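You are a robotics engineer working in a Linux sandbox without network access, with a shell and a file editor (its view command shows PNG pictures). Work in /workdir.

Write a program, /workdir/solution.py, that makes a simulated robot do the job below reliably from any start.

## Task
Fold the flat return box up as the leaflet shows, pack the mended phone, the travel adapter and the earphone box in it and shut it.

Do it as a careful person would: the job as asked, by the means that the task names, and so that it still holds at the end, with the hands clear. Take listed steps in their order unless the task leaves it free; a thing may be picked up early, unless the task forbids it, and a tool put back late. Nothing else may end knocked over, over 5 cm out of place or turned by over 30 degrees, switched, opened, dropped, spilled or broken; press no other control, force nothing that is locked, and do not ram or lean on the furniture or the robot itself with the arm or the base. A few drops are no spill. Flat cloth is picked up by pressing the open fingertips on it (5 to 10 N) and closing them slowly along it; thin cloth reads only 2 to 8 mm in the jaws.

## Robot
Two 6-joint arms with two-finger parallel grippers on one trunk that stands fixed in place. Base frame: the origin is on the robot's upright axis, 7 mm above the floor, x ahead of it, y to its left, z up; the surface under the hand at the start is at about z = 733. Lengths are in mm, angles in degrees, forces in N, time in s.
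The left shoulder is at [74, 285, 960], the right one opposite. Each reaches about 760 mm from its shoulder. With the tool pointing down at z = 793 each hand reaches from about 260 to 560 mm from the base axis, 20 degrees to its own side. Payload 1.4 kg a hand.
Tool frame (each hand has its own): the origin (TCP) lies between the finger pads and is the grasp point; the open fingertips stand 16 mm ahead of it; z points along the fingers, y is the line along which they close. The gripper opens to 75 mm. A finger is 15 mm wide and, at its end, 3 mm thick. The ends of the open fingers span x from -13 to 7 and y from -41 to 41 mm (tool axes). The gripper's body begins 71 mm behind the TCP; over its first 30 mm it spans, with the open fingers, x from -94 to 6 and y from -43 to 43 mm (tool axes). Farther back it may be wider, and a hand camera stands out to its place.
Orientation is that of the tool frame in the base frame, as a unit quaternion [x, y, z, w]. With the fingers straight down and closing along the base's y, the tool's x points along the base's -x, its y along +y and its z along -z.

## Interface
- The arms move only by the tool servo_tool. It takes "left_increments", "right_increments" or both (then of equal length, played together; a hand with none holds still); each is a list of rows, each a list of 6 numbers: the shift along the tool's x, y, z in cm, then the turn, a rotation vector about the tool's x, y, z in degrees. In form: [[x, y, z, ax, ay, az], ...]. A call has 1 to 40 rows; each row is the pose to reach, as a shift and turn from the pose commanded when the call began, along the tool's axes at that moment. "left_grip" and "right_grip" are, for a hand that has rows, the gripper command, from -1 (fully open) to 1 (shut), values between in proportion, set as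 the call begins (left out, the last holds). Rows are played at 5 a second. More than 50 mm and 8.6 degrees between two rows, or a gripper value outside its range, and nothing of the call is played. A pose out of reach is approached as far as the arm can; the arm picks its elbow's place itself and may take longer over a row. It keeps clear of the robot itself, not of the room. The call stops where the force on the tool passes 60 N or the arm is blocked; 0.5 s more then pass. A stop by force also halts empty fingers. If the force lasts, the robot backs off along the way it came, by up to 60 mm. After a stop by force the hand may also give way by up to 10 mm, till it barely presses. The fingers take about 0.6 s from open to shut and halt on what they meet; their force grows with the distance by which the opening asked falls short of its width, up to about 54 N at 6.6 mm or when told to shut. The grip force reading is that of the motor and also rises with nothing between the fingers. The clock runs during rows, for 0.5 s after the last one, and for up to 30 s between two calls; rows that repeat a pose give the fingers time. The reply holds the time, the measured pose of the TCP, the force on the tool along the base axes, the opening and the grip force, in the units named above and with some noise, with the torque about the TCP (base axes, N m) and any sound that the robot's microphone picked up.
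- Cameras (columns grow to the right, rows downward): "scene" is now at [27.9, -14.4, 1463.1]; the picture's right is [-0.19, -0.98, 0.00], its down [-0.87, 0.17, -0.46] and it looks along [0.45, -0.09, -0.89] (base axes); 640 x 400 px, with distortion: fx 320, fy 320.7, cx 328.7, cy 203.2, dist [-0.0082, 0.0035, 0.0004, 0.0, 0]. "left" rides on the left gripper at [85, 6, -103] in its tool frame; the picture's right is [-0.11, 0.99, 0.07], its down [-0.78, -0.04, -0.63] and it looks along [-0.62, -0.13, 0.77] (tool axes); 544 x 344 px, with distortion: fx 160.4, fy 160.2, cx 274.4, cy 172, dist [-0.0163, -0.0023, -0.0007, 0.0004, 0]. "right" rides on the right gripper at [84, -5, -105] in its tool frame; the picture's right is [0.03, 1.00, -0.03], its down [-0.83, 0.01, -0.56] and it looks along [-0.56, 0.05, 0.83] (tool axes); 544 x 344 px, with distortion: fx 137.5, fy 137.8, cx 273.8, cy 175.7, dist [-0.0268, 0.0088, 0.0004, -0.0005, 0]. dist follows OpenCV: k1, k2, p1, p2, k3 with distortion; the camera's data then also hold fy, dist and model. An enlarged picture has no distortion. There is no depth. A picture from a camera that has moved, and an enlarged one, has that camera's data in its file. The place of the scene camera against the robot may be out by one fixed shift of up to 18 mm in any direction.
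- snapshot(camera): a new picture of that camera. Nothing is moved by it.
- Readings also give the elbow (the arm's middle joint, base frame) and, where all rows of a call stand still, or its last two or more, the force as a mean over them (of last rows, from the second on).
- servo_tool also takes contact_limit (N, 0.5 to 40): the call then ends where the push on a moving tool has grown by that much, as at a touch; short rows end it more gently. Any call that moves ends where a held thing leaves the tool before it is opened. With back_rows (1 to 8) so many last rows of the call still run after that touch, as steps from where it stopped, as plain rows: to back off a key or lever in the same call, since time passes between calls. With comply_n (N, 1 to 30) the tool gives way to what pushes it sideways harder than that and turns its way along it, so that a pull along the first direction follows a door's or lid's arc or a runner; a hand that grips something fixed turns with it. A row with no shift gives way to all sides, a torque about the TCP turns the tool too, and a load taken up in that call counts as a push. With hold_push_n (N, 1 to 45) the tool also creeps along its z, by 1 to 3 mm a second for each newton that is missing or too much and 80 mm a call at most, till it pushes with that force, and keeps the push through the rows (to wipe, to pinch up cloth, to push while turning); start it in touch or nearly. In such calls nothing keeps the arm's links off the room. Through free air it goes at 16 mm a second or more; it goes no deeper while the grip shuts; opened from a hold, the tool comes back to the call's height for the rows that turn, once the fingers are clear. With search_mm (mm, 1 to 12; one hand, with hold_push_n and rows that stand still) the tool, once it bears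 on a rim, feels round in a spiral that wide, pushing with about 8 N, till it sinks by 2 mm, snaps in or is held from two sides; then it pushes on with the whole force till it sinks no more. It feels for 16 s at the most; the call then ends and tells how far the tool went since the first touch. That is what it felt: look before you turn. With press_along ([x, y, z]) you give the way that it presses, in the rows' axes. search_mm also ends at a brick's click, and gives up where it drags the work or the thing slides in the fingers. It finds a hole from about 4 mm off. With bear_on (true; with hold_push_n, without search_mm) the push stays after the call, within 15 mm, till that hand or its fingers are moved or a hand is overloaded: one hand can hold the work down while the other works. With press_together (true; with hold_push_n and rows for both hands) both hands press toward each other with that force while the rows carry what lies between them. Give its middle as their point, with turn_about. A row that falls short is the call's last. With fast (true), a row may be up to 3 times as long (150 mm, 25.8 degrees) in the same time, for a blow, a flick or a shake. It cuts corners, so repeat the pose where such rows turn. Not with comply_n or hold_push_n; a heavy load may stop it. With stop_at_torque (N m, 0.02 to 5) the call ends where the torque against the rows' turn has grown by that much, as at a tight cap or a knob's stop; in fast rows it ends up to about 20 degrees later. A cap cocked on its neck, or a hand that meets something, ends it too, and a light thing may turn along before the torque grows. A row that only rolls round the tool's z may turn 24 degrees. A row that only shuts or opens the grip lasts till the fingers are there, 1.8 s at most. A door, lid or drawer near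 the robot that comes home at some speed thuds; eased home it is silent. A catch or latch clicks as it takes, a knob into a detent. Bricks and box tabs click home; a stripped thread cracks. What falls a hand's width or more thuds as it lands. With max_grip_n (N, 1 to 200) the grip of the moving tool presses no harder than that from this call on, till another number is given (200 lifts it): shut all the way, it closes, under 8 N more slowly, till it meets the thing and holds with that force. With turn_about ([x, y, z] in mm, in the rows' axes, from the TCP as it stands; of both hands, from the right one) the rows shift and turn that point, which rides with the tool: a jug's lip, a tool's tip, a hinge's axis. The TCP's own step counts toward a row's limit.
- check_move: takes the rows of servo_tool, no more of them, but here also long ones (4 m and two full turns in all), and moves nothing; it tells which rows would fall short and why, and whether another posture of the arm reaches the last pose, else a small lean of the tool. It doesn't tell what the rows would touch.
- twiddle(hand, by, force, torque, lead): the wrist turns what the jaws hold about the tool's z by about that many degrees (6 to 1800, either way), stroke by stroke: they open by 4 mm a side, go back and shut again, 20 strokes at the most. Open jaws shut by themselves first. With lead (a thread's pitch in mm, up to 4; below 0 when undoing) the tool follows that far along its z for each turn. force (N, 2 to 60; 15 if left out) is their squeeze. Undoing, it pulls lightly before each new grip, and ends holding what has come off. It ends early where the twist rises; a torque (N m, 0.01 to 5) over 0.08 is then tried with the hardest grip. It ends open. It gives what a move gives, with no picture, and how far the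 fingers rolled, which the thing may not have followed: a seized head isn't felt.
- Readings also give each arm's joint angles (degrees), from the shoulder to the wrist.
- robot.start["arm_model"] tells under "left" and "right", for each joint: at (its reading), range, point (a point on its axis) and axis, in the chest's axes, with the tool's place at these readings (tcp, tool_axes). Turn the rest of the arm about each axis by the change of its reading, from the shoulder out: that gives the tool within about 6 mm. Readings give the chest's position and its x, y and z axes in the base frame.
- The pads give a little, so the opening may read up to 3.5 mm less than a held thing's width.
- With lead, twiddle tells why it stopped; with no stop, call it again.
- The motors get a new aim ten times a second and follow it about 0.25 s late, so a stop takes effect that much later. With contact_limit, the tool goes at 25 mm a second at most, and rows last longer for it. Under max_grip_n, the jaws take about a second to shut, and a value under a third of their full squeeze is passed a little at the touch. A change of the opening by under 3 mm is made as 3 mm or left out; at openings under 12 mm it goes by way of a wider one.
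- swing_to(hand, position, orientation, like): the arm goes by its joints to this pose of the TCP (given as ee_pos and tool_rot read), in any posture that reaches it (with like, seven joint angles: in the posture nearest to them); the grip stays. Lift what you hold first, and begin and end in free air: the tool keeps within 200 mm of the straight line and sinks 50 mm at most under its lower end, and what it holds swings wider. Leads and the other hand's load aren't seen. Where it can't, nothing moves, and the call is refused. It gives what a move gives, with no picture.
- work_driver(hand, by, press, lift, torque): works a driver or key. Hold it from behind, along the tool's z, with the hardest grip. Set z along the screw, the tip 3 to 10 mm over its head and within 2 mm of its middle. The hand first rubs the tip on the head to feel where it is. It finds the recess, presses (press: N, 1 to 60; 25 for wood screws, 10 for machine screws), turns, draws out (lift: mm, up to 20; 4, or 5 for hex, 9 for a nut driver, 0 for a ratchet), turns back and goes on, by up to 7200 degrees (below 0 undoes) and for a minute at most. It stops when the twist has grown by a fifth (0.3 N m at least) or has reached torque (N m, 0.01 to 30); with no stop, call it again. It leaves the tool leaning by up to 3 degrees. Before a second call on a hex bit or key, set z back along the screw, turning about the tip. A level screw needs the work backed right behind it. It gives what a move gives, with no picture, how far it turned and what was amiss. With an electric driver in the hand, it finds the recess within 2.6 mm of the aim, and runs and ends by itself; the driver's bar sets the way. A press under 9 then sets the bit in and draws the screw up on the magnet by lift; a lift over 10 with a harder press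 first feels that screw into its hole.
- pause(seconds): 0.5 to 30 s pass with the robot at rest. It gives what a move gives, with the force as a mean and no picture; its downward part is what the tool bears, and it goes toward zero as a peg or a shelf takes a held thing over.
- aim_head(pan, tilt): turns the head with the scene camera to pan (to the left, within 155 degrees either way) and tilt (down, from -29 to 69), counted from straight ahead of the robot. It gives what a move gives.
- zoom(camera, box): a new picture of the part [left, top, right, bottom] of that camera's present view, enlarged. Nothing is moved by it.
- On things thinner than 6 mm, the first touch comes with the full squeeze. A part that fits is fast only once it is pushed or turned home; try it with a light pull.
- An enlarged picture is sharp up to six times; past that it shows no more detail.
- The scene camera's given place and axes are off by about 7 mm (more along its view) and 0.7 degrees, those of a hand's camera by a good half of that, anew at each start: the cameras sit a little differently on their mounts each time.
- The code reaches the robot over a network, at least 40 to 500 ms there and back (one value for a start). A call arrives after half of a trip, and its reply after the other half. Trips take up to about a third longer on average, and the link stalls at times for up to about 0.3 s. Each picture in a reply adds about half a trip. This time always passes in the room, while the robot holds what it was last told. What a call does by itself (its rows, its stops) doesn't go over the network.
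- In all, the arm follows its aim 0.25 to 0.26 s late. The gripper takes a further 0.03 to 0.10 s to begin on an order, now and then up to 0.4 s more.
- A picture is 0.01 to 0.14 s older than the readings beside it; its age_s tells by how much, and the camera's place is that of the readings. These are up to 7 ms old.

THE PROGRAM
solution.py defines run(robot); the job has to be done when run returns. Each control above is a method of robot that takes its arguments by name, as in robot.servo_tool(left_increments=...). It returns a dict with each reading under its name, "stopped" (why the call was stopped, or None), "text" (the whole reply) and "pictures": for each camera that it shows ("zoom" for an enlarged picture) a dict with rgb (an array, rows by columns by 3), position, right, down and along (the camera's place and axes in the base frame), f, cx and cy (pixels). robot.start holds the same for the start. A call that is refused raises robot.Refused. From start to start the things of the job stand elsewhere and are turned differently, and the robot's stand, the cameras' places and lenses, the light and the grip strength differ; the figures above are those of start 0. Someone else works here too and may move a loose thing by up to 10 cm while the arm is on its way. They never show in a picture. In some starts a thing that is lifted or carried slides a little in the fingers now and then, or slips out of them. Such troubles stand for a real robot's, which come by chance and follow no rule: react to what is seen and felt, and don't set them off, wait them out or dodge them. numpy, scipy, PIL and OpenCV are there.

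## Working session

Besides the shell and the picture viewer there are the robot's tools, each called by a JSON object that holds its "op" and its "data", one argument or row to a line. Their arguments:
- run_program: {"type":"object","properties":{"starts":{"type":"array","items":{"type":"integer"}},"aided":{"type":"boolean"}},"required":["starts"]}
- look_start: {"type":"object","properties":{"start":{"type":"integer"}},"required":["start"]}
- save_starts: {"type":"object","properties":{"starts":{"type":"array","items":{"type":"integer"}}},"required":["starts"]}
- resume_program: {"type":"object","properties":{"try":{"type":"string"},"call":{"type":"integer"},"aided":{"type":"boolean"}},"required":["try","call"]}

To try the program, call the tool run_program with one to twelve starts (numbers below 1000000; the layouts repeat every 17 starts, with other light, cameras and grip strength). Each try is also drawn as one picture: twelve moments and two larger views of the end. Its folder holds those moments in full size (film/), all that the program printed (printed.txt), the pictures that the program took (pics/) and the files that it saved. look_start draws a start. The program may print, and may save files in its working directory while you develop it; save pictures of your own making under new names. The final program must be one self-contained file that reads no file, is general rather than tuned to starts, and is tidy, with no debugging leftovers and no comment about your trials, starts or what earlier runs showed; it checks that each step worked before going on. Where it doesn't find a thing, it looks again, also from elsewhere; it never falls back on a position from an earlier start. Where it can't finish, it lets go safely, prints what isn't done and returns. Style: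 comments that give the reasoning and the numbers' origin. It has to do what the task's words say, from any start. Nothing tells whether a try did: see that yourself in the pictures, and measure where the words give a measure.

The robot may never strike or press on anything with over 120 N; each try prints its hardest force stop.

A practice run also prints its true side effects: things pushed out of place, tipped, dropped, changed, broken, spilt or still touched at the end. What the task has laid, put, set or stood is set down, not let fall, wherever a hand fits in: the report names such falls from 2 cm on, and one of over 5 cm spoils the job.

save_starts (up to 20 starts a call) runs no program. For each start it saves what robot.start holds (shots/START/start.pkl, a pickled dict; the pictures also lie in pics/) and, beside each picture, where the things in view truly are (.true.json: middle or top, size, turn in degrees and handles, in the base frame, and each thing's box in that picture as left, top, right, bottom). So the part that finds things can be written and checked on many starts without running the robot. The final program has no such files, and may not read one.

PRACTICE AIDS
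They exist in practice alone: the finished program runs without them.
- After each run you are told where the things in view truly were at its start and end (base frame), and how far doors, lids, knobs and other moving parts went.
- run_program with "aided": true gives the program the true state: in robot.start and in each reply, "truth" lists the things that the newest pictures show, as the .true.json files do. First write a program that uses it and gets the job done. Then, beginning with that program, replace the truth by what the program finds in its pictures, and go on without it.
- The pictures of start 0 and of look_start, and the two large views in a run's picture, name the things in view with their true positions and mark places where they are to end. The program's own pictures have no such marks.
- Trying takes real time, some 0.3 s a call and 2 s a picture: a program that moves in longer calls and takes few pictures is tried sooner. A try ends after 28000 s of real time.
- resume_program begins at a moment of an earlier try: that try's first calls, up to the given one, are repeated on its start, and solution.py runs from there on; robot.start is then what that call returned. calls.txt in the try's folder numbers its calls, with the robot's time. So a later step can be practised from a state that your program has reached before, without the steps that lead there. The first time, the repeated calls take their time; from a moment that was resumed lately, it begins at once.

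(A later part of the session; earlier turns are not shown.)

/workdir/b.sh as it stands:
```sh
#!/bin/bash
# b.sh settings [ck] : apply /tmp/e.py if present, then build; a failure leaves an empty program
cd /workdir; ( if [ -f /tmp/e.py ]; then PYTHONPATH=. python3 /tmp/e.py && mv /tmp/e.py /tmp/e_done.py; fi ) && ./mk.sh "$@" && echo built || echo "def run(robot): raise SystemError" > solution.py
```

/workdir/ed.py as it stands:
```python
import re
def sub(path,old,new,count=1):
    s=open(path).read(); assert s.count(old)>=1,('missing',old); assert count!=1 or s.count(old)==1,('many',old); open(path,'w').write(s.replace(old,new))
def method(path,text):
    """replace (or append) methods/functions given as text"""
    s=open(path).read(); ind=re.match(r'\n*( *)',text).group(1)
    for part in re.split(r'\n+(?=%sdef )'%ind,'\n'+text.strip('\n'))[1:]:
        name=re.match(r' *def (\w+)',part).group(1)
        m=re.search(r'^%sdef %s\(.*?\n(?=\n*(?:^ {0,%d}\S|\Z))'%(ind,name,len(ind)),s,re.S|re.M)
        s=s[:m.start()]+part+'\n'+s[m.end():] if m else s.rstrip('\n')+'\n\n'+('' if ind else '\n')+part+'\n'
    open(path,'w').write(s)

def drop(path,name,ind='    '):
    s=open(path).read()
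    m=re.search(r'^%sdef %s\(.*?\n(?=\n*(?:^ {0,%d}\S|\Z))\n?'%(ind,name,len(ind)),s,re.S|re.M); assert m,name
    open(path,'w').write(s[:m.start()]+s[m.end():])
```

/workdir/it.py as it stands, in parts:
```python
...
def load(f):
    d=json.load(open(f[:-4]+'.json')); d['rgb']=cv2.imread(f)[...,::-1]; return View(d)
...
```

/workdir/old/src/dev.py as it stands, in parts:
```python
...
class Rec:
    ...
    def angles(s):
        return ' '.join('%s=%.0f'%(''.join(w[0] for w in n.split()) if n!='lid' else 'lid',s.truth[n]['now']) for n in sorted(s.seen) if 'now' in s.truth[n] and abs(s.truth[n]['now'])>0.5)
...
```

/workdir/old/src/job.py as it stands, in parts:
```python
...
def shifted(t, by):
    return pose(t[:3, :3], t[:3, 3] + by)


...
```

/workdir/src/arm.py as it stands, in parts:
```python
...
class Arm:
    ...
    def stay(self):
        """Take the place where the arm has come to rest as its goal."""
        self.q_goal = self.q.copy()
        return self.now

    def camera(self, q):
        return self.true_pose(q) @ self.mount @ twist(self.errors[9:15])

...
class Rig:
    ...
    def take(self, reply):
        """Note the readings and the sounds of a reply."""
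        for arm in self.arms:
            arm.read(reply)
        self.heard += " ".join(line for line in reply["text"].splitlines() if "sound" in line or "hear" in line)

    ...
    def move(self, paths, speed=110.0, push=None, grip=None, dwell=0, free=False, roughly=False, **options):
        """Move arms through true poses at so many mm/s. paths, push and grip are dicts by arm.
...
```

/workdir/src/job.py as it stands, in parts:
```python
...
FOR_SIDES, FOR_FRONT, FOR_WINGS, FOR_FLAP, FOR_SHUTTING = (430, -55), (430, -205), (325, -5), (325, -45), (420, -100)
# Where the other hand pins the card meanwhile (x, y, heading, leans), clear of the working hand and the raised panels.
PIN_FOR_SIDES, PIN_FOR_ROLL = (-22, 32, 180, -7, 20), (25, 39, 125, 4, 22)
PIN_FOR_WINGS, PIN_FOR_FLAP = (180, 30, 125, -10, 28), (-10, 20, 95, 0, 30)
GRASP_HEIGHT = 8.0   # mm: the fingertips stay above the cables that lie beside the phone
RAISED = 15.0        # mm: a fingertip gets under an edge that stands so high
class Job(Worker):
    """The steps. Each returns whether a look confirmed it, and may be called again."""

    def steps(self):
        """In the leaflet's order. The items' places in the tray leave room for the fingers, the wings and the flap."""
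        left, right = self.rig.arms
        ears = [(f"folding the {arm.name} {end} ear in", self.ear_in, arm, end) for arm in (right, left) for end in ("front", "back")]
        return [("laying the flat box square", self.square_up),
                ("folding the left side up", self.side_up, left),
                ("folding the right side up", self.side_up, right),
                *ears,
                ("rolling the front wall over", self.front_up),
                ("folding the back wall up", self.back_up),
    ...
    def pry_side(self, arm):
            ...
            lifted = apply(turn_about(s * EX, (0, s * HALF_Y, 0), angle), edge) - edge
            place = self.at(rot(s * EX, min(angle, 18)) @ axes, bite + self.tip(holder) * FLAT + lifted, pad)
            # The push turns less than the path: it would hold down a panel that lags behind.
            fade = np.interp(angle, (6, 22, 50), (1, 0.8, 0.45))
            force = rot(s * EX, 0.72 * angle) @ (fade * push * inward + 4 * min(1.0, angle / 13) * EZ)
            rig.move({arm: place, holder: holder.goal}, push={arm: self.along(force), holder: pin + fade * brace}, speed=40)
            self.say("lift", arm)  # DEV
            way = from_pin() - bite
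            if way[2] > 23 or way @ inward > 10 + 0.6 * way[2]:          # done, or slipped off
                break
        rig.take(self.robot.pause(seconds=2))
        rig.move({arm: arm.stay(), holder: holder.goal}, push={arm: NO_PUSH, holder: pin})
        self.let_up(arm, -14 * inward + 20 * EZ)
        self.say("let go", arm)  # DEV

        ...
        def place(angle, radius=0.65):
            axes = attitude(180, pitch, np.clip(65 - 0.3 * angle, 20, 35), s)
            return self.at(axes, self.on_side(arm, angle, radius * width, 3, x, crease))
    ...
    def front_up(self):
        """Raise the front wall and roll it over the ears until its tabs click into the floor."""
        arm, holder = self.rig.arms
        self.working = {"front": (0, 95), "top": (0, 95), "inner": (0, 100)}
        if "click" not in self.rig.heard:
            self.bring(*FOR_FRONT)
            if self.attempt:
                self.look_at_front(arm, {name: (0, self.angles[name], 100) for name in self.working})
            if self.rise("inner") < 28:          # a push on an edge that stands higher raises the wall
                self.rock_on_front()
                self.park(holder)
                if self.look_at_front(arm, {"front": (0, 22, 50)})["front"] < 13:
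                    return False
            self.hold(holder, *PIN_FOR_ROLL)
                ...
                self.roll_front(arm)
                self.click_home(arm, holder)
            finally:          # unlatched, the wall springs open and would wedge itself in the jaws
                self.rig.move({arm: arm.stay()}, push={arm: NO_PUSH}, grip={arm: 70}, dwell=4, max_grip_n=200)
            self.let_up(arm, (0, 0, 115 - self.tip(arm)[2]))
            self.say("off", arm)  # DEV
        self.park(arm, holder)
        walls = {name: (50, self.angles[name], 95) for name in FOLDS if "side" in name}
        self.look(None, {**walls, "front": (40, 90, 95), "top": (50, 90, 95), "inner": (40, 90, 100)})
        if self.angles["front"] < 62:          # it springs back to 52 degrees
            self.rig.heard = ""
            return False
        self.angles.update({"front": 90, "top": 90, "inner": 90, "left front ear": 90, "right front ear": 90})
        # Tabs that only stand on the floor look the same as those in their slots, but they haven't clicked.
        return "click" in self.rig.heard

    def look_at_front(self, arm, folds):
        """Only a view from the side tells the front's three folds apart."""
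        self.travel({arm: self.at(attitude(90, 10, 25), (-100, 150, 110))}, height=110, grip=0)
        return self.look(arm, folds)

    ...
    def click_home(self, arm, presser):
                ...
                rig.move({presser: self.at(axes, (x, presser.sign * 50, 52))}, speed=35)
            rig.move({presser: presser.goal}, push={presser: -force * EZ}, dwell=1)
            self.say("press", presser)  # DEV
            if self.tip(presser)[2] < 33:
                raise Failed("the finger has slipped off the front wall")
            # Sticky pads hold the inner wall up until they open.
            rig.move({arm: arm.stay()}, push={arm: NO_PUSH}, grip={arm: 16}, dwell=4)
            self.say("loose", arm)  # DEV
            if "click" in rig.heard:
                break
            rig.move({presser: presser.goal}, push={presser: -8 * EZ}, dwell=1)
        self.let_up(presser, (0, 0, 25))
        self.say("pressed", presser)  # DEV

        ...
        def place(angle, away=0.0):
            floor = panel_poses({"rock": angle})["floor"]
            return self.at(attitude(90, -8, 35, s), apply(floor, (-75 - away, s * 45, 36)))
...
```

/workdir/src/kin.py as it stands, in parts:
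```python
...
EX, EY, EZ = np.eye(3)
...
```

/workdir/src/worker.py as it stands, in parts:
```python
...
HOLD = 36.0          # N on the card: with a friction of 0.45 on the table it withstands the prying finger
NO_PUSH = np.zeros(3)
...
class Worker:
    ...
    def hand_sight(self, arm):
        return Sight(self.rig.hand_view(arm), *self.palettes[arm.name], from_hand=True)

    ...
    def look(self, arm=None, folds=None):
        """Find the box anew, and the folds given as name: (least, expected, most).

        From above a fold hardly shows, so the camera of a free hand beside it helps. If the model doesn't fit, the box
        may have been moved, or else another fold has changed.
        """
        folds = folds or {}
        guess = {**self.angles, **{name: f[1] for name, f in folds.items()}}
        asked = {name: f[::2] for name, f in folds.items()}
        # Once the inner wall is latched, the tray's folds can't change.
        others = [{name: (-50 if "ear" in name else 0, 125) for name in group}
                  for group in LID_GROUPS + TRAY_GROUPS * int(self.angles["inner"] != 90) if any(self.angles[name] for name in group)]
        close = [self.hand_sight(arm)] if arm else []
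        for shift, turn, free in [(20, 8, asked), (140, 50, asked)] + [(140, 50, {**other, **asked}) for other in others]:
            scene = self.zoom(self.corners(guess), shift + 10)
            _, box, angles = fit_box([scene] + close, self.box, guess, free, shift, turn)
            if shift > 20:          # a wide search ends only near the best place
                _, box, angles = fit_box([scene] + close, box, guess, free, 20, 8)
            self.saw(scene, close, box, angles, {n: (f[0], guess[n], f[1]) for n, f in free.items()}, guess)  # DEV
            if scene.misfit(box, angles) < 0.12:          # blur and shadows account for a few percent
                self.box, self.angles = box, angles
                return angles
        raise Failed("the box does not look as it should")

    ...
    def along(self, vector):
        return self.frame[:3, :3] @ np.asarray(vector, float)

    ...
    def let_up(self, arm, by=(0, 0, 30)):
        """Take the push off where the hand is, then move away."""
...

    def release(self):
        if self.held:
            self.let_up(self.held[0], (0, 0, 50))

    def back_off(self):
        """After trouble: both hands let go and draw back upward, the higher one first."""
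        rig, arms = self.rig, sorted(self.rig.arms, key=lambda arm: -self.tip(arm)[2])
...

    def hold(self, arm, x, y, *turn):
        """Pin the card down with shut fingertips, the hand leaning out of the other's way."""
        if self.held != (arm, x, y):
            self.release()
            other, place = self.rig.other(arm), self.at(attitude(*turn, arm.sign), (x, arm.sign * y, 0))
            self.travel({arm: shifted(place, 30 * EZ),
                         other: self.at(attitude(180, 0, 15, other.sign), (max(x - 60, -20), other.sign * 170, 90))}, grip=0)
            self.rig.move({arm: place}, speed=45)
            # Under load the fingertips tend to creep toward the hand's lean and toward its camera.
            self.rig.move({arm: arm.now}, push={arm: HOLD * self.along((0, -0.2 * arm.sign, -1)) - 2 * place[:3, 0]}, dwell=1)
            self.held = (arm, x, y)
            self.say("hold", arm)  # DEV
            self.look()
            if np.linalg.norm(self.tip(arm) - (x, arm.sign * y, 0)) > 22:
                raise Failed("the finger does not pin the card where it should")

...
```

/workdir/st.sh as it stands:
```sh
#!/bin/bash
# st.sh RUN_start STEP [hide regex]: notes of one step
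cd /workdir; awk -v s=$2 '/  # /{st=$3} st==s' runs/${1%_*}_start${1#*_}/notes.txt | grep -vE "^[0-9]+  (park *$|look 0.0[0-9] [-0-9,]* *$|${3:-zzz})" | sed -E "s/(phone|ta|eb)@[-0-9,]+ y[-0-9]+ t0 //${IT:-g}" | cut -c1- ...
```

View /workdir/pics/a.png

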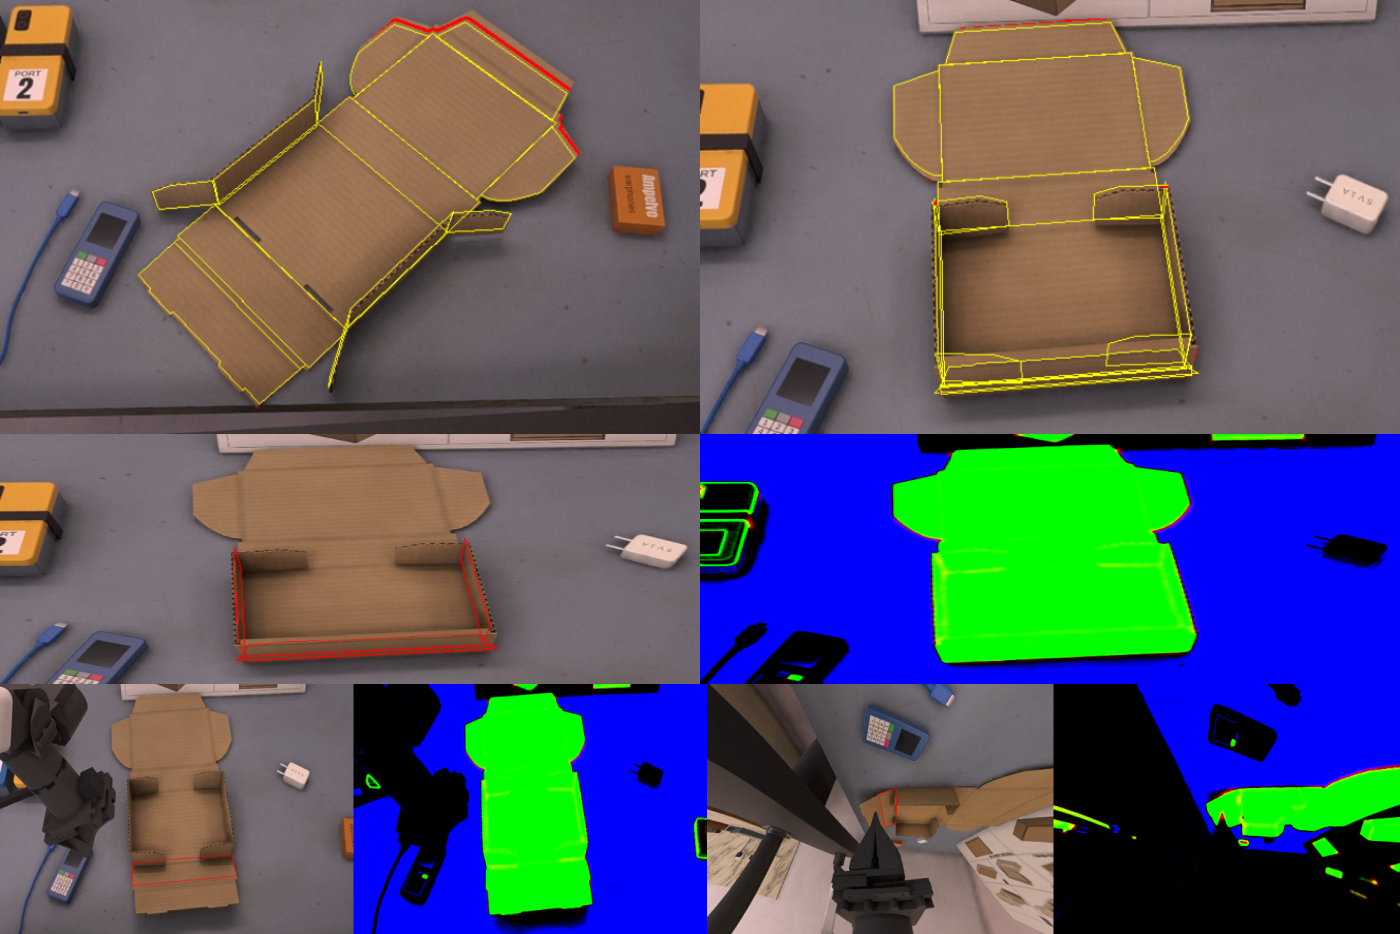

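```bash
cd /workdir && ./st.sh 142_112 3 | cut -c1-130 | head -20; echo; ./st.sh 142_109 2 " lift " | cut -c1-200 | head -22; echo;  ./st.sh 142_110 7 | cut -c1-200
```

```text
121  # 3 ear_in 434,-28,-180
127  pinch r -49,-90,26 F 0,1,1 w2 
129  brought r 49,90,28 F 0,2,0 w2 back=5 lid=3 ls=87 BOX -1,-6,-1 
133  park back=2 BOX -1,-6,0 
134  look 0.17 2,1,0 ls 89/87 rs 88/89
135  look 0.13 3,0,0 ls 88/87 rs 89/89
136 LOOK! 0.13 3,1,0 ls 89/87 lfe -37/-39 lbe -41/-39 rs 88/89
137 LOOK! 0.12 3,0,0 rs 88/89 rfe -29/-40 rbe -36/-40 ls 88/87
137 AT ear_in:1400 bring:1186 look:977
139  park BOX -1,-6,0 
140 LOOK! 0.16 2,1,0 rs 88/89 rfe -28/-40
141 LOOK! 0.12 3,1,0 rs 85/89 rfe -27/-40
141  park BOX -3,-1,0 
142 AGAIN ear_in the box does not look as it should
142  park BOX -3,-1,0 
146  pinch l 49,91,30 F -4,-1,0 w2 ls=92 lbe=-37 
147  brought l 49,91,31 F -1,1,0 w2 ls=89 
151  park lid=1 rfe=-31 BOX -9,1,2 
152  look 0.00 0,0,0 ls 89/89 rs 88/89
156  pinch r -3,-90,26 F 0,0,1 w2 

95  # 2 side_up 435,-10,-1
99  hold l -33,31,0 F 1,4,28 
104  open r -18,-125,2 F -2,-5,10 w28 
105  bear r -18,-119,3 F -1,-14,6 w29 
106  lift r -17,-118,4 F -1,-16,2 w30 
107  lift r -18,-118,5 F -2,-16,0 w30 rs=4 
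108  lift r -18,-117,8 F -2,-15,0 w30 rs=8 
109  lift r -18,-117,12 F -1,-14,0 w29 rs=14 
110  lift r -17,-116,12 F -2,-15,-1 w29 
111  lift r -18,-116,13 F -1,-14,0 w29 rs=17 
112  lift r -17,-115,18 F 0,-12,1 w29 rs=22 
113  lift r -17,-114,21 F 2,-11,0 w29 rs=25 
114  lift r -11,-47,30 F -1,1,-2 w28 rs=6 
116 STOP right hand out of reach, approached as far as the arm can: row 1 (row 1: the arm would meet the other arm; short by 4.0 mm and 1.0 degrees)
116 AT side_up:1324 pry_side:1374 move:839 play:805
117 STOP stopped in row 1 (left hand): the arm was blocked (hand on something outside); the commanded pose is now the measured one
118 STOP right hand out of reach, approached as far as the arm can: row 5 (row 5: the arm would meet the other arm; short by 15.0 mm and 0.0 degrees)
119 STOP left hand out of reach, approached as far as the arm can: row 7 (row 7: the arm would meet the other arm; short by 16.0 mm and 0.0 degrees)
120 STOP right hand out of reach, approached as far as the arm can: row 1 (row 1: the arm would meet the other arm; short by 5.0 mm and 0.0 degrees)
128  look 0.00 0,0,0 rs 0/6 rfe 1/0 rbe -0/0
129 AGAIN side_up a move was cut short: right hand out of reach, approached as far as the arm can: row 1 (row 1: the arm would meet the other arm; sho
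132  hold l -30,35,-1 F 1,6,30 

156  # 7 front_up 443,-23,-2
162  pinch r -2,-89,29 F -1,0,2 w3 
165  brought r -3,-90,30 F -2,-1,3 w3 back=-2 
169  park back=-0 
170  look 0.01 2,0,0 ls 92/91 rs 91/91
173  pinch r -34,-88,14 F -2,-1,0 w2 
174  tipped r -64,-90,39 F 1,1,1 w2 front=48 back=-50 ls=89 rock=49 BOX -57,2,1 
175  back r -32,-92,16 F -4,-1,0 w2 front=22 back=-2 rock=1 
182  look 0.01 0,0,0 front 24/22
185  hold r 21,-34,-3 F -1,-6,30 
188  front up l -94,56,82 F -2,0,-2 front=71 top=6 inner=5 BOX 2,3,-1 
189  roll l -97,57,81 F -2,1,-1 w30 front=78 BOX 3,5,-1 
190  roll l -99,58,80 F -4,0,0 w64 front=87 BOX 4,5,-1 
191  roll l -70,62,80 F -5,3,2 w64 front=90 top=13 inner=11 BOX 14,12,-6 
192  roll l -53,61,67 F -3,1,3 w64 top=42 inner=13 BOX 14,12,-6 
193  roll l -45,60,50 F -2,1,4 w61 top=75 BOX 14,12,-6 
194  roll l -41,60,39 F -1,1,4 w50 top=97 BOX 14,12,-6 
195  roll l -38,60,35 F -3,2,6 w43 inner=18 BOX 13,12,-6 
197  roll l -40,58,24 F 0,1,5 w32 inner=43 BOX 14,13,-6 
198  roll l -44,61,14 F -1,1,17 w25 inner=59 BOX 14,13,-6 
199  squeeze l -69,62,15 F -5,3,2 w9 top=77 inner=104 BOX 1,30,2 
200 STOP right hand out of reach, approached as far as the arm can: row 17 (row 17: the arm would meet the other arm; short by 3.0 mm and 0.0 degrees)
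201 AT front_up:1457 click_home:1544 release:1112 let_up:1106 move:839 play:805
203 STOP right hand out of reach, approached as far as the arm can: row 4 (row 4: the arm would meet the other arm; short by 20.0 mm and 0.0 degrees)
210  park inner=101 BOX 3,28,1 
211 LOOK! 0.29 0,-8,2 front 67/90 top 13/78 inner 11/101
212 LOOK! 0.01 0,0,0 front 88/90 top 58/78 inner 47/101
213 AGAIN front_up a move was cut short: right hand out of reach, approached as far as the arm can: row 17 (row 17: the arm would meet the other arm; 
217  pinch r -1,-90,33 F 1,1,-2 w13 
219  brought r 0,-90,31 F -3,0,5 w3 top=79 rs=89 BOX -1,4,0 
223  park BOX -1,3,0 
224  look 0.01 0,0,0 ls 90/90 rs 89/89
227 LOOK! 0.01 0,0,0 front 92/90 top 62/79 inner 50/100
230  hold r 21,-33,0 F -1,-7,29 BOX 2,4,1 
233  front up l -40,54,54 F 0,0,1 w72 BOX 2,4,0 
234  roll l -39,62,51 F 0,0,-2 w50 BOX 9,9,-3 heard: click, click
235  roll l -32,64,43 F -4,1,2 w47 BOX 14,11,-5 
236  roll l -47,63,19 F -1,2,0 w43 inner=98 BOX 14,11,-5 
237  roll l -57,65,9 F -1,0,1 w31 BOX 14,11,-5 
238  roll l -57,67,3 F -2,0,14 w26 BOX 13,12,-4 
239  squeeze l -71,73,6 F -4,4,-1 w9 top=81 BOX -1,33,3 
240 STOP right hand out of reach, approached as far as the arm can: row 13 (row 13: the arm would meet the other arm; short by 3.0 mm and 0.0 degrees)
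241 AT front_up:1457 click_home:1544 release:1112 let_up:1106 move:839 play:805
248  park BOX 4,24,2 
249 LOOK! 0.10 0,-4,1 front 81/90 top 58/81 inner 55/98
249  park BOX 0,4,-1 
250 AGAIN front_up a move was cut short: right hand out of reach, approached as far as the arm can: row 13 (row 13: the arm would meet the other arm; 
250  park BOX 0,4,-1 
251  look 0.01 0,0,0 ls 90/90 rs 89/89 front 91/90 top 89/81 inner 91/98
```

```bash
cd /workdir && cat > /tmp/mv.py <<'EOF'
import pickle,sys,numpy as np
for r in sys.argv[1:]:
    L=pickle.load(open('runs/%s_start%s/log.pkl'%tuple(r.split('_')),'rb')); last={}; out=[]
    for n,k,rep,c in L:
        if c>330: break
        for t in rep.get('truth') or []:
            if t['name'] in('travel adapter','earphone box','mended phone'):
                p=np.array(t['centre']); o=last.setdefault(t['name'],p)
                if np.abs(p-o).max()>4: out.append('%d %s %s'%(c,t['name'][:3],p.round().astype(int).tolist())); last[t['name']]=p
    print(r,*out,sep=' | ')
EOF
python3 /tmp/mv.py 142_112 135_95 142_104 142_109 142_110 142_111 142_113 142_114 142_115; for d in runs/13[05]_start* runs/142_start*; do r=${d#runs/}; r=${r/_start/_}; echo -n "$r: "; ./st.sh $r 7 | grep -m1 " hold" | cut -c10-45 | tr '\n' '|'; ./st.sh $r 7 | grep -m1 "w2[56] " | grep -o "BOX.*" | tr '\n' '|';  ./st.sh $r 7 | grep -m1 " squeeze" | grep -o "BOX.*" | tr '\n' ' '; echo; done
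```

```text
142_112 | 128 tra [525, -269, 757]
135_95 | 125 tra [522, -268, 757]
142_104
142_109
142_110
142_111
142_113
142_114 | 318 men [297, 242, 791] | 319 men [465, 19, 821] | 323 men [464, 16, 826] | 324 men [462, 17, 820] | 325 men [462, 17, 765] | 326 men [464, 13, 772] | 327 men [461, 17, 764] | 328 men [466, 14, 770] | 330 men [463, 16, 755]
142_115 | 316 men [382, 203, 776] | 317 men [464, 6, 803] | 320 men [468, 1, 803] | 323 men [464, 5, 746] | 325 men [469, 0, 753] | 328 men [464, 3, 741]
130_87:  r -31,37,-6 F 2,-5,30 BOX -2,5,0 |BOX 6,8,-3 |BOX -1,23,1  
130_92:  r -30,34,-3 F 0,-5,29 |BOX 1,3,0  
130_94:  r -31,35,-2 F 1,-6,29 BOX -1,3,0 |BOX 1,5,1  
130_95:  r -31,36,0 F 0,-5,31 BOX -2,3,0 |BOX 4,2,1  
130_96:  r -32,35,-5 F 1,-2,28 |BOX -1,4,1  
130_97:  r -31,35,-2 F 0,-4,29 |
135_100:  r 22,-37,2 F -2,-7,30 |BOX 1,4,-1 |BOX -1,11,1  
135_101:  r 21,-37,0 F -2,-8,31 |BOX -2,10,1  
135_102:  r 19,-38,0 F 0,-7,29 |BOX 0,3,0 |BOX -2,12,2  
135_95:  r 21,-37,2 F -2,-7,30 |BOX 4,9,-1 |BOX 1,21,3  
135_98:  r 23,-37,5 F -4,-8,31 |
135_99:  r 19,-38,-1 F 1,-7,31 |BOX -3,15,2  
142_104:  r 22,-37,-1 F 1,-6,28 |
142_109:  r 20,-40,0 F -2,-6,30 |BOX -1,10,1  
142_110:  r 21,-34,-3 F -1,-6,30 |BOX 14,13,-6 |BOX 1,30,2  
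142_111:  r 21,-37,2 F -2,-8,29 |BOX 1,3,0  
142_112:  r 21,-36,-1 F -2,-8,30 BOX -4,0,0 |BOX -5,1,0 |BOX -4,2,0  
142_113:  r 19,-38,-2 F -1,-6,29 |
142_114:  r 21,-38,-4 F 0,-6,30 |BOX -2,9,1  
142_115:  r 20,-38,3 F -3,-9,30 |
```

```bash
cd /workdir && for r in 142_110 135_95 135_99 142_109; do echo "== $r"; for s in 1 2 3 4 5 6 8 9 10 12; do echo -n "$s: "; ./st.sh $r $s | grep -m1 " hold" | grep -o "F [-0-9,]*" | tr '\n' ' '; ./st.sh $r $s | grep "BOX" | awk '{for(i=1;i<=NF;i++) if($i=="BOX"){ if($(i+1)!=l) printf "%s:%s ",$2,$(i+1); l=$(i+1)}}' | cut -c1-150; echo; done | grep -v '^$'; done
```

```text
== 142_110
1: F -1,-5,30 bear:0,5,0 
2: F 0,5,29 
3: 
4: 
5: F 0,-5,28 hold:1,3,0 
6: 
8: F 0,-5,28 pinch:0,5,0 brought:2,3,0 hold:3,2,1 at:5,2,0 rock:8,5,0 rocked:7,4,0 
9: F 1,-6,29 pinch:-5,3,-2 bent:2,-11,0 up:-3,0,0 
10: F 0,7,29 tipped:-3,0,0 pinch:-7,0,1 park:-7,-1,1 bent:-1,10,0 up:-3,0,0 
12: F 0,-5,27 hold:3,7,0 flap:0,3,0 
== 135_95
1: F 1,6,30 hold:-3,-3,0 
2: F -1,-5,29 
3: F 3,4,29 pinch:-2,3,0 park:-15,-1,3 
4: 
5: F -1,-5,30 
6: 
8: F -2,-6,27 hold:4,3,1 at:4,2,0 rock:7,4,0 rocked:7,3,0 
9: F -1,-6,28 bent:8,-10,0 
10: F 1,5,28 pinch:-4,-1,1 park:-3,-1,1 bent:1,8,0 up:-3,0,0 
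12: F 0,-6,28 hold:4,7,0 
== 135_99
1: F -1,-5,28 bear:0,3,0 lift:0,3,-1 
2: F 1,4,28 
3: 
4: 
5: F -1,-5,28 
6: 
8: F 1,-6,28 
9: F 1,-6,29 pinch:-4,2,-1 bent:2,-11,1 up:-3,0,0 
10: F 1,6,27 pinch:-4,-1,1 bent:6,8,0 
12: F 1,-6,26 hold:2,4,0 
== 142_109
1: F 1,-6,29 
2: F 1,4,28 
3: 
4: 
5: F -1,-5,29 
6: 
8: F -1,-6,27 
9: F 1,-6,29 
10: F 0,7,28 pinch:-3,0,0 bent:3,9,-1 up:-4,1,0 
12: F 1,-6,27 flap:-1,3,0 
```

```bash
cd /workdir && cat > /tmp/e.py <<'EOF'
from ed import *
p='src/job.py'
sub(p,'''# Where the other hand pins the card meanwhile (x, y, heading, leans), clear of the working hand and the raised panels.
PIN_FOR_SIDES, PIN_FOR_ROLL = (-22, 32, 180, -7, 20), (25, 39, 125, 4, 22)
PIN_FOR_WINGS, PIN_FOR_FLAP = (180, 30, 125, -10, 28), (-10, 20, 95, 0, 30)
''','''# Where the other hand pins the card meanwhile, clear of the working hand and the raised panels: x, y, the N with which it
# braces against a push from the far side, heading and leans.
PIN_FOR_SIDES, PIN_FOR_ROLL = (-22, 32, 7, 180, -7, 20), (25, 39, 1, 125, 4, 22)
PIN_FOR_WINGS, PIN_FOR_FLAP = (180, 30, 6.5, 125, -10, 28), (-10, 20, 3, 95, 0, 30)
''')
sub(p,'''            if way[2] > 23 or way @ inward > 10 + 0.6 * way[2]:          # done, or slipped off
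                break
        rig.take(self.robot.pause(seconds=2))
        rig.move({arm: arm.stay(), holder: holder.goal}, push={arm: NO_PUSH, holder: pin})
''','''            slipped = way @ inward > 10 + 0.6 * way[2]          # it has then sprung toward the other hand
            if slipped or way[2] > 23:
                break
        if not slipped:
            rig.take(self.robot.pause(seconds=2))
        rig.move({arm: shifted(arm.goal, 8 * EZ) if slipped else arm.stay(), holder: holder.goal}, push={arm: NO_PUSH, holder: pin})
''')
sub(p,'''        if "click" not in self.rig.heard:
            self.bring''','''        if not self.latched:
            self.bring''')
sub(p,'''        self.look(None, {**walls, "front": (40, 90, 95), "top": (50, 90, 95), "inner": (40, 90, 100)})
        if self.angles["front"] < 62:          # it springs back to 52 degrees
            self.rig.heard = ""
            return False
''','''        folds = {"front": (40, 90, 95), "top": (50, 90, 95), "inner": (40, 90, 100)}
        # It would spring back to 52 degrees, which from above is only some millimetres of outline: then look from the side too.
        if self.look(None, {**walls, **folds})["front"] < 62 and self.look_at_front(arm, folds)["front"] < 68:
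            self.rig.heard, self.latched = "", False
            return False
''')
sub(p,'''        return "click" in self.rig.heard
''','''        return self.latched
''')
sub(p,'''            if "click" in rig.heard:
                break
''','''            self.latched = "click" in rig.heard
            if self.latched:
                break
''')
sub(p,'''and may be called again."""
''','''and may be called again."""

    latched = False          # whether the front wall has been pressed home and its tabs have clicked
''')
p='src/worker.py'
sub(p,"    def hold(self, arm, x, y, *turn):","    def hold(self, arm, x, y, brace, *turn):")
sub(p,'''            # Under load the fingertips tend to creep toward the hand's lean and toward its camera.
            self.rig.move({arm: arm.now}, push={arm: HOLD * self.along((0, -0.2 * arm.sign, -1)) - 2 * place[:3, 0]}, dwell=1)''',
'''            # Under load the fingertips tend to creep toward the hand's camera.
            self.rig.move({arm: arm.now}, push={arm: self.along((0, -brace * arm.sign, -HOLD)) - 2 * place[:3, 0]}, dwell=1)''')
method(p,'''    def release(self):
        """The pinning hand draws back the way it leans, which is away from the other hand."""
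        if self.held:
            arm = self.held[0]
            self.let_up(arm, (0, 18 * arm.sign, 50))
''')
sub(p,'''        close = [self.hand_sight(arm)] if arm else []
''','''        lid_is_flat = not (self.angles["back"] or "back" in folds)          # but it may have come to rest on something
        others += [{"back": (0, 15)}] * lid_is_flat
        close = [self.hand_sight(arm)] if arm else []
''')
sub(p,'''                self.box, self.angles = box, angles
                return angles
''','''                self.box, self.angles = box, {**angles, "back": 0.0} if lid_is_flat else angles
                return self.angles
''')
EOF
./b.sh "TRIES=1;FINE=1;LAST=3" runs/142_start112/ck_03_121.txt
```

```text
built
```

{"op": "resume_program", "data": {
  "try": "runs/142_start112",
  "call": 121,
  "aided": true
}}

```text
start 112: the program ran to its end; ended at 424 s after 54 calls; force stops 0; side effects: none; picture: runs/143_start112/film.png
truly, at the start (base frame, mm): flat return box middle [434.0, -66.0, 748.0], turned 84.0 degrees; mended phone middle [362.0, 169.0, 755.0], turned 157.0 degrees; flat return box inside top [432.0, -66.0, 750.0], turned 84.0 degrees; travel adapter middle [319.0, -244.0, 757.0], turned -5.0 degrees; earphone box middle [388.0, -363.0, 757.0], turned 171.0 degrees; flat return box right back ear middle [352.0, 60.0, 748.0], turned to 0.0 degrees (shut 90.0, open 0.0); flat return box right lid wing middle [257.0, 60.0, 748.0], turned to 0.0 degrees (shut 90.0, open 0.0); flat return box left back ear middle [326.0, -171.0, 748.0], turned to 0.0 degrees (shut 90.0, open 0.0); flat return box left side middle [421.0, -181.0, 748.0], turned to 0.0 degrees (shut 90.0, open 0.0); flat return box right side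 middle [447.0, 50.0, 748.0], turned to 0.0 degrees (shut 90.0, open 0.0); flat return box back wall middle [338.0, -55.0, 748.0], turned to -0.0 degrees (shut 90.0, open 0.0); flat return box lid middle [248.0, -45.0, 748.0], turned to -0.0 degrees (shut 90.0, open 0.0); narrow blue plug middle [418.0, 206.0, 750.0], turned -115.0 degrees; flat return box left lid wing middle [233.0, -150.0, 748.0], turned to 0.0 degrees (shut 90.0, open 0.0); flat return box left front ear middle [518.0, -192.0, 748.0], turned to -0.0 degrees (shut 90.0, open 0.0); blue charging lead middle [318.0, 275.0, 749.0]
truly, at the end (base frame, mm): flat return box middle [436.0, -3.0, 748.0], turned -90.0 degrees; mended phone middle [362.0, 169.0, 755.0], turned 157.0 degrees; flat return box inside top [438.0, -3.0, 750.0], turned -90.0 degrees; travel adapter middle [525.0, -268.0, 757.0], turned 56.0 degrees; earphone box middle [388.0, -363.0, 757.0], turned 171.0 degrees; blue charging lead middle [318.0, 275.0, 749.0]; green charging lead middle [324.0, 472.0, 749.0]; narrow green plug middle [392.0, 407.0, 750.0], turned -139.0 degrees; wide blue plug middle [417.0, 337.0, 751.0], turned -63.0 degrees; wide green plug middle [440.0, 447.0, 751.0], turned -110.0 degrees; narrow blue plug middle [418.0, 206.0, 750.0], turned -115.0 degrees; flat return box left front ear middle [345.0, 107.0, 772.0], turned to -39.3 degrees (shut 90.0, open 0.0); flat return box left side middle [436.0, 89.0, 773.0], turned to 89.5 degrees (shut 90.0, open 0.0); flat return box right front ear middle [368.0, -69.0, 776.0], turned to 89.7 degrees (shut 90.0, open 0.0); charger switch middle [585.0, 470.0, 809.0], slid to 0.0 (shut 0.0, open 14.0); flat return box right side middle [437.0, -98.0, 773.0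], turned to 82.2 degrees (shut 90.0, open 0.0)
truly, parts that move: flat return box right back ear turns from 90 (shut) to 0 (open) degrees: 0 at the start, -76.5 to 0 on the way, -39 at the end; flat return box right lid wing turns from 90 (shut) to 0 (open) degrees: 0 at the start, 0 to 0.8 on the way, 0.8 at the end; flat return box left back ear turns from 90 (shut) to 0 (open) degrees: 0 at the start, -76.3 to 0 on the way, -39.4 at the end; flat return box left side turns from 90 (shut) to 0 (open) degrees: 0 at the start, 0 to 160.3 on the way, 89.5 at the end; flat return box right side turns from 90 (shut) to 0 (open) degrees: 0 at the start, 0 to 160.4 on the way, 82.2 at the end; flat return box back wall turns from 90 (shut) to 0 (open) degrees: -0 at the start, -1 to 8.2 on the way, 1.4 at the end; flat return box lid turns from 90 (shut) to 0 (open) degrees: -0 at the start, -0.1 to 6.4 on the way, 1.8 at the end; flat return box left lid wing turns from 90 (shut) to 0 (open) degrees: 0 at the start, 0 to 0 on the way, 0 at the end
```

```bash
cd /workdir && ./st.sh 143_112 3 | cut -c1-150 | head -28
```

```text
121  # 3 ear_in 434,-28,-180
127  pinch r -48,-90,26 F 0,0,0 w2 ls=88.3 
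128  z 28,2,2,50,2 r -47,-108,69 F -2,0,-1 w2 back=-12.4 ls=51.4 rock=12.0 BOX -3,7,-1 
129  z 32,2,2,50,2 r 3,-100,72 F 2,0,0 w2 ls=50.5 BOX -16,-10,20 
130  z 42,2,2,36,2 r 33,-86,72 F -3,-1,0 w2 back=-9.8 lid=1.6 ls=56.9 BOX -3,-22,41 
131  z 52,2,2,34,2 r 57,-63,75 F -1,-1,0 w2 back=-10.8 lid=6.3 ls=67.9 rock=19.0 BOX 7,-28,63 
132  z 44,2,2,32,2 r 71,-35,71 F -3,-2,-1 w2 back=-9.5 ls=79.7 rs=89.0 rock=17.0 BOX 21,-22,87 
133  z 32,2,2,42,2 r 73,-8,70 F -3,-1,0 w2 back=-7.7 lid=3.6 ls=83.5 rock=12.0 BOX 29,-10,108 
134  z 24,2,2,50,2 r 60,18,69 F -3,-1,1 w2 back=-10.2 lid=0.5 ls=81.8 rock=10.0 BOX 41,4,129 
135  brought r 48,90,29 F 0,3,2 w2 front=1.1 back=4.8 lid=3.3 ls=88.1 rock=0.0 BOX 1,-6,1 
139  park back=1.7 lid=2.7 rw=0.8 rock=1.0 BOX 1,-6,1 
140  look 0.16 1,1,1 ls 89/88 rs 89/89
141  look 0.13 1,1,0 ls 91/88 rs 87/89
142  look 0.13 2,1,1 ls 90/88 lfe -38/-39 lbe -40/-39 rs 88/89
143 LOOK! 0.12 2,0,1 rs 87/89 rfe -27/-40 rbe -34/-39 ls 89/88
144  look 0.01 0,0,0 back 7/2 ls 89/88 rs 95/89
148  pinch l 46,91,28 F -3,0,0 w2 ls=91.7 
149  z 28,2,8,60,18 l 38,107,62 F 3,1,0 w2 back=-10.0 lid=-0.1 ls=65.8 rock=9.0 BOX -4,7,1 
150  z 36,2,22,76,18 l 32,125,81 F -2,0,1 w2 back=-15.0 ls=53.9 rock=14.0 BOX 2,21,10 
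151  z 38,2,22,50,18 l 6,139,71 F 3,1,0 w2 back=-8.0 ls=58.0 rock=7.0 BOX -10,30,16 
152  z 30,2,32,50,18 l -16,149,70 F 1,2,-1 w2 back=-12.7 ls=53.3 rock=12.0 BOX -17,39,25 
153  z 30,2,30,50,18 l -32,160,70 F 2,2,0 w2 BOX -18,50,33 
154  z 30,2,30,52,18 l -47,168,69 F 2,1,0 w2 BOX -16,62,41 
155  z 32,2,34,54,18 l -61,173,70 F 2,1,-1 w2 back=-10.8 ls=53.9 rock=11.0 BOX -17,71,48 
157  brought l 46,91,30 F -1,0,0 w2 back=-0.6 lid=1.5 ls=89.9 rock=2.0 
161  park back=1.5 rfe=-30.8 rock=0.0 
162  look 0.08 0,0,0 ls 90/90 rs 88/89
165  hold l -29,33,-4 F 1,4,27 
```

```bash
cd /workdir && ls && cat final.sh b.sh && cat /tmp/e.py | head -20; wc -l src/*.py
```

```text
__pycache__
an1.py
ang.py
b.sh
bg.py
cal1.py
cal2.py
cal3.py
cal4.py
cal5.py
dry.py
ed.py
ev.py
ev2.py
ev3.py
exp
f.py
f2.py
final.sh
final_latest.py
fine.py
geo.py
it.py
items.pkl
jq.py
lay.py
lg.py
lk.py
lk2.py
lk3.py
lv.py
mf.py
mk.sh
mkitems.py
mont.py
mv.py
off.py
old
ortho.py
pic.py
pics
pin.py
q.py
reach.py
recal.py
runs
scan.py
sh.sh
shots
side.py
solution.py
src
st.sh
start0
stops.py
su.sh
t.py
t1.py
t2.py
t3.py
t4.py
t5.py
t6.py
t7.py
t_.py
tips.py
tr.py
var.sh
#!/bin/bash
cd /workdir; if [ -f /tmp/e.py ]; then PYTHONPATH=. python3 /tmp/e.py && mv /tmp/e.py /tmp/e_done.py || exit 1; fi
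(cd src; cat kin.py model.py eyes.py table.py arm.py worker.py job.py run.py) | grep -v '# DEV$' > solution.py && python3 -m py_compile solution.py && cp solution.py final_latest.py && wc solution.py && ! grep -n "DEV\|DRY\|FINE\|SPOIL\|\.say(\|\.note(\|spotted\|\.saw(" solution.py
#!/bin/bash
# b.sh settings [ck] : apply /tmp/e.py if present, then build; a failure leaves an empty program
cd /workdir; ( if [ -f /tmp/e.py ]; then PYTHONPATH=. python3 /tmp/e.py && mv /tmp/e.py /tmp/e_done.py; fi ) && ./mk.sh "$@" && echo built || echo "def run(robot): raise SystemError" > solution.py
   300 src/arm.py
    77 src/dev.py
   306 src/eyes.py
   789 src/job.py
   145 src/kin.py
    91 src/model.py
    14 src/run.py
    50 src/table.py
   299 src/worker.py
  2071 totalcat: /tmp/e.py: No such file or directory
```

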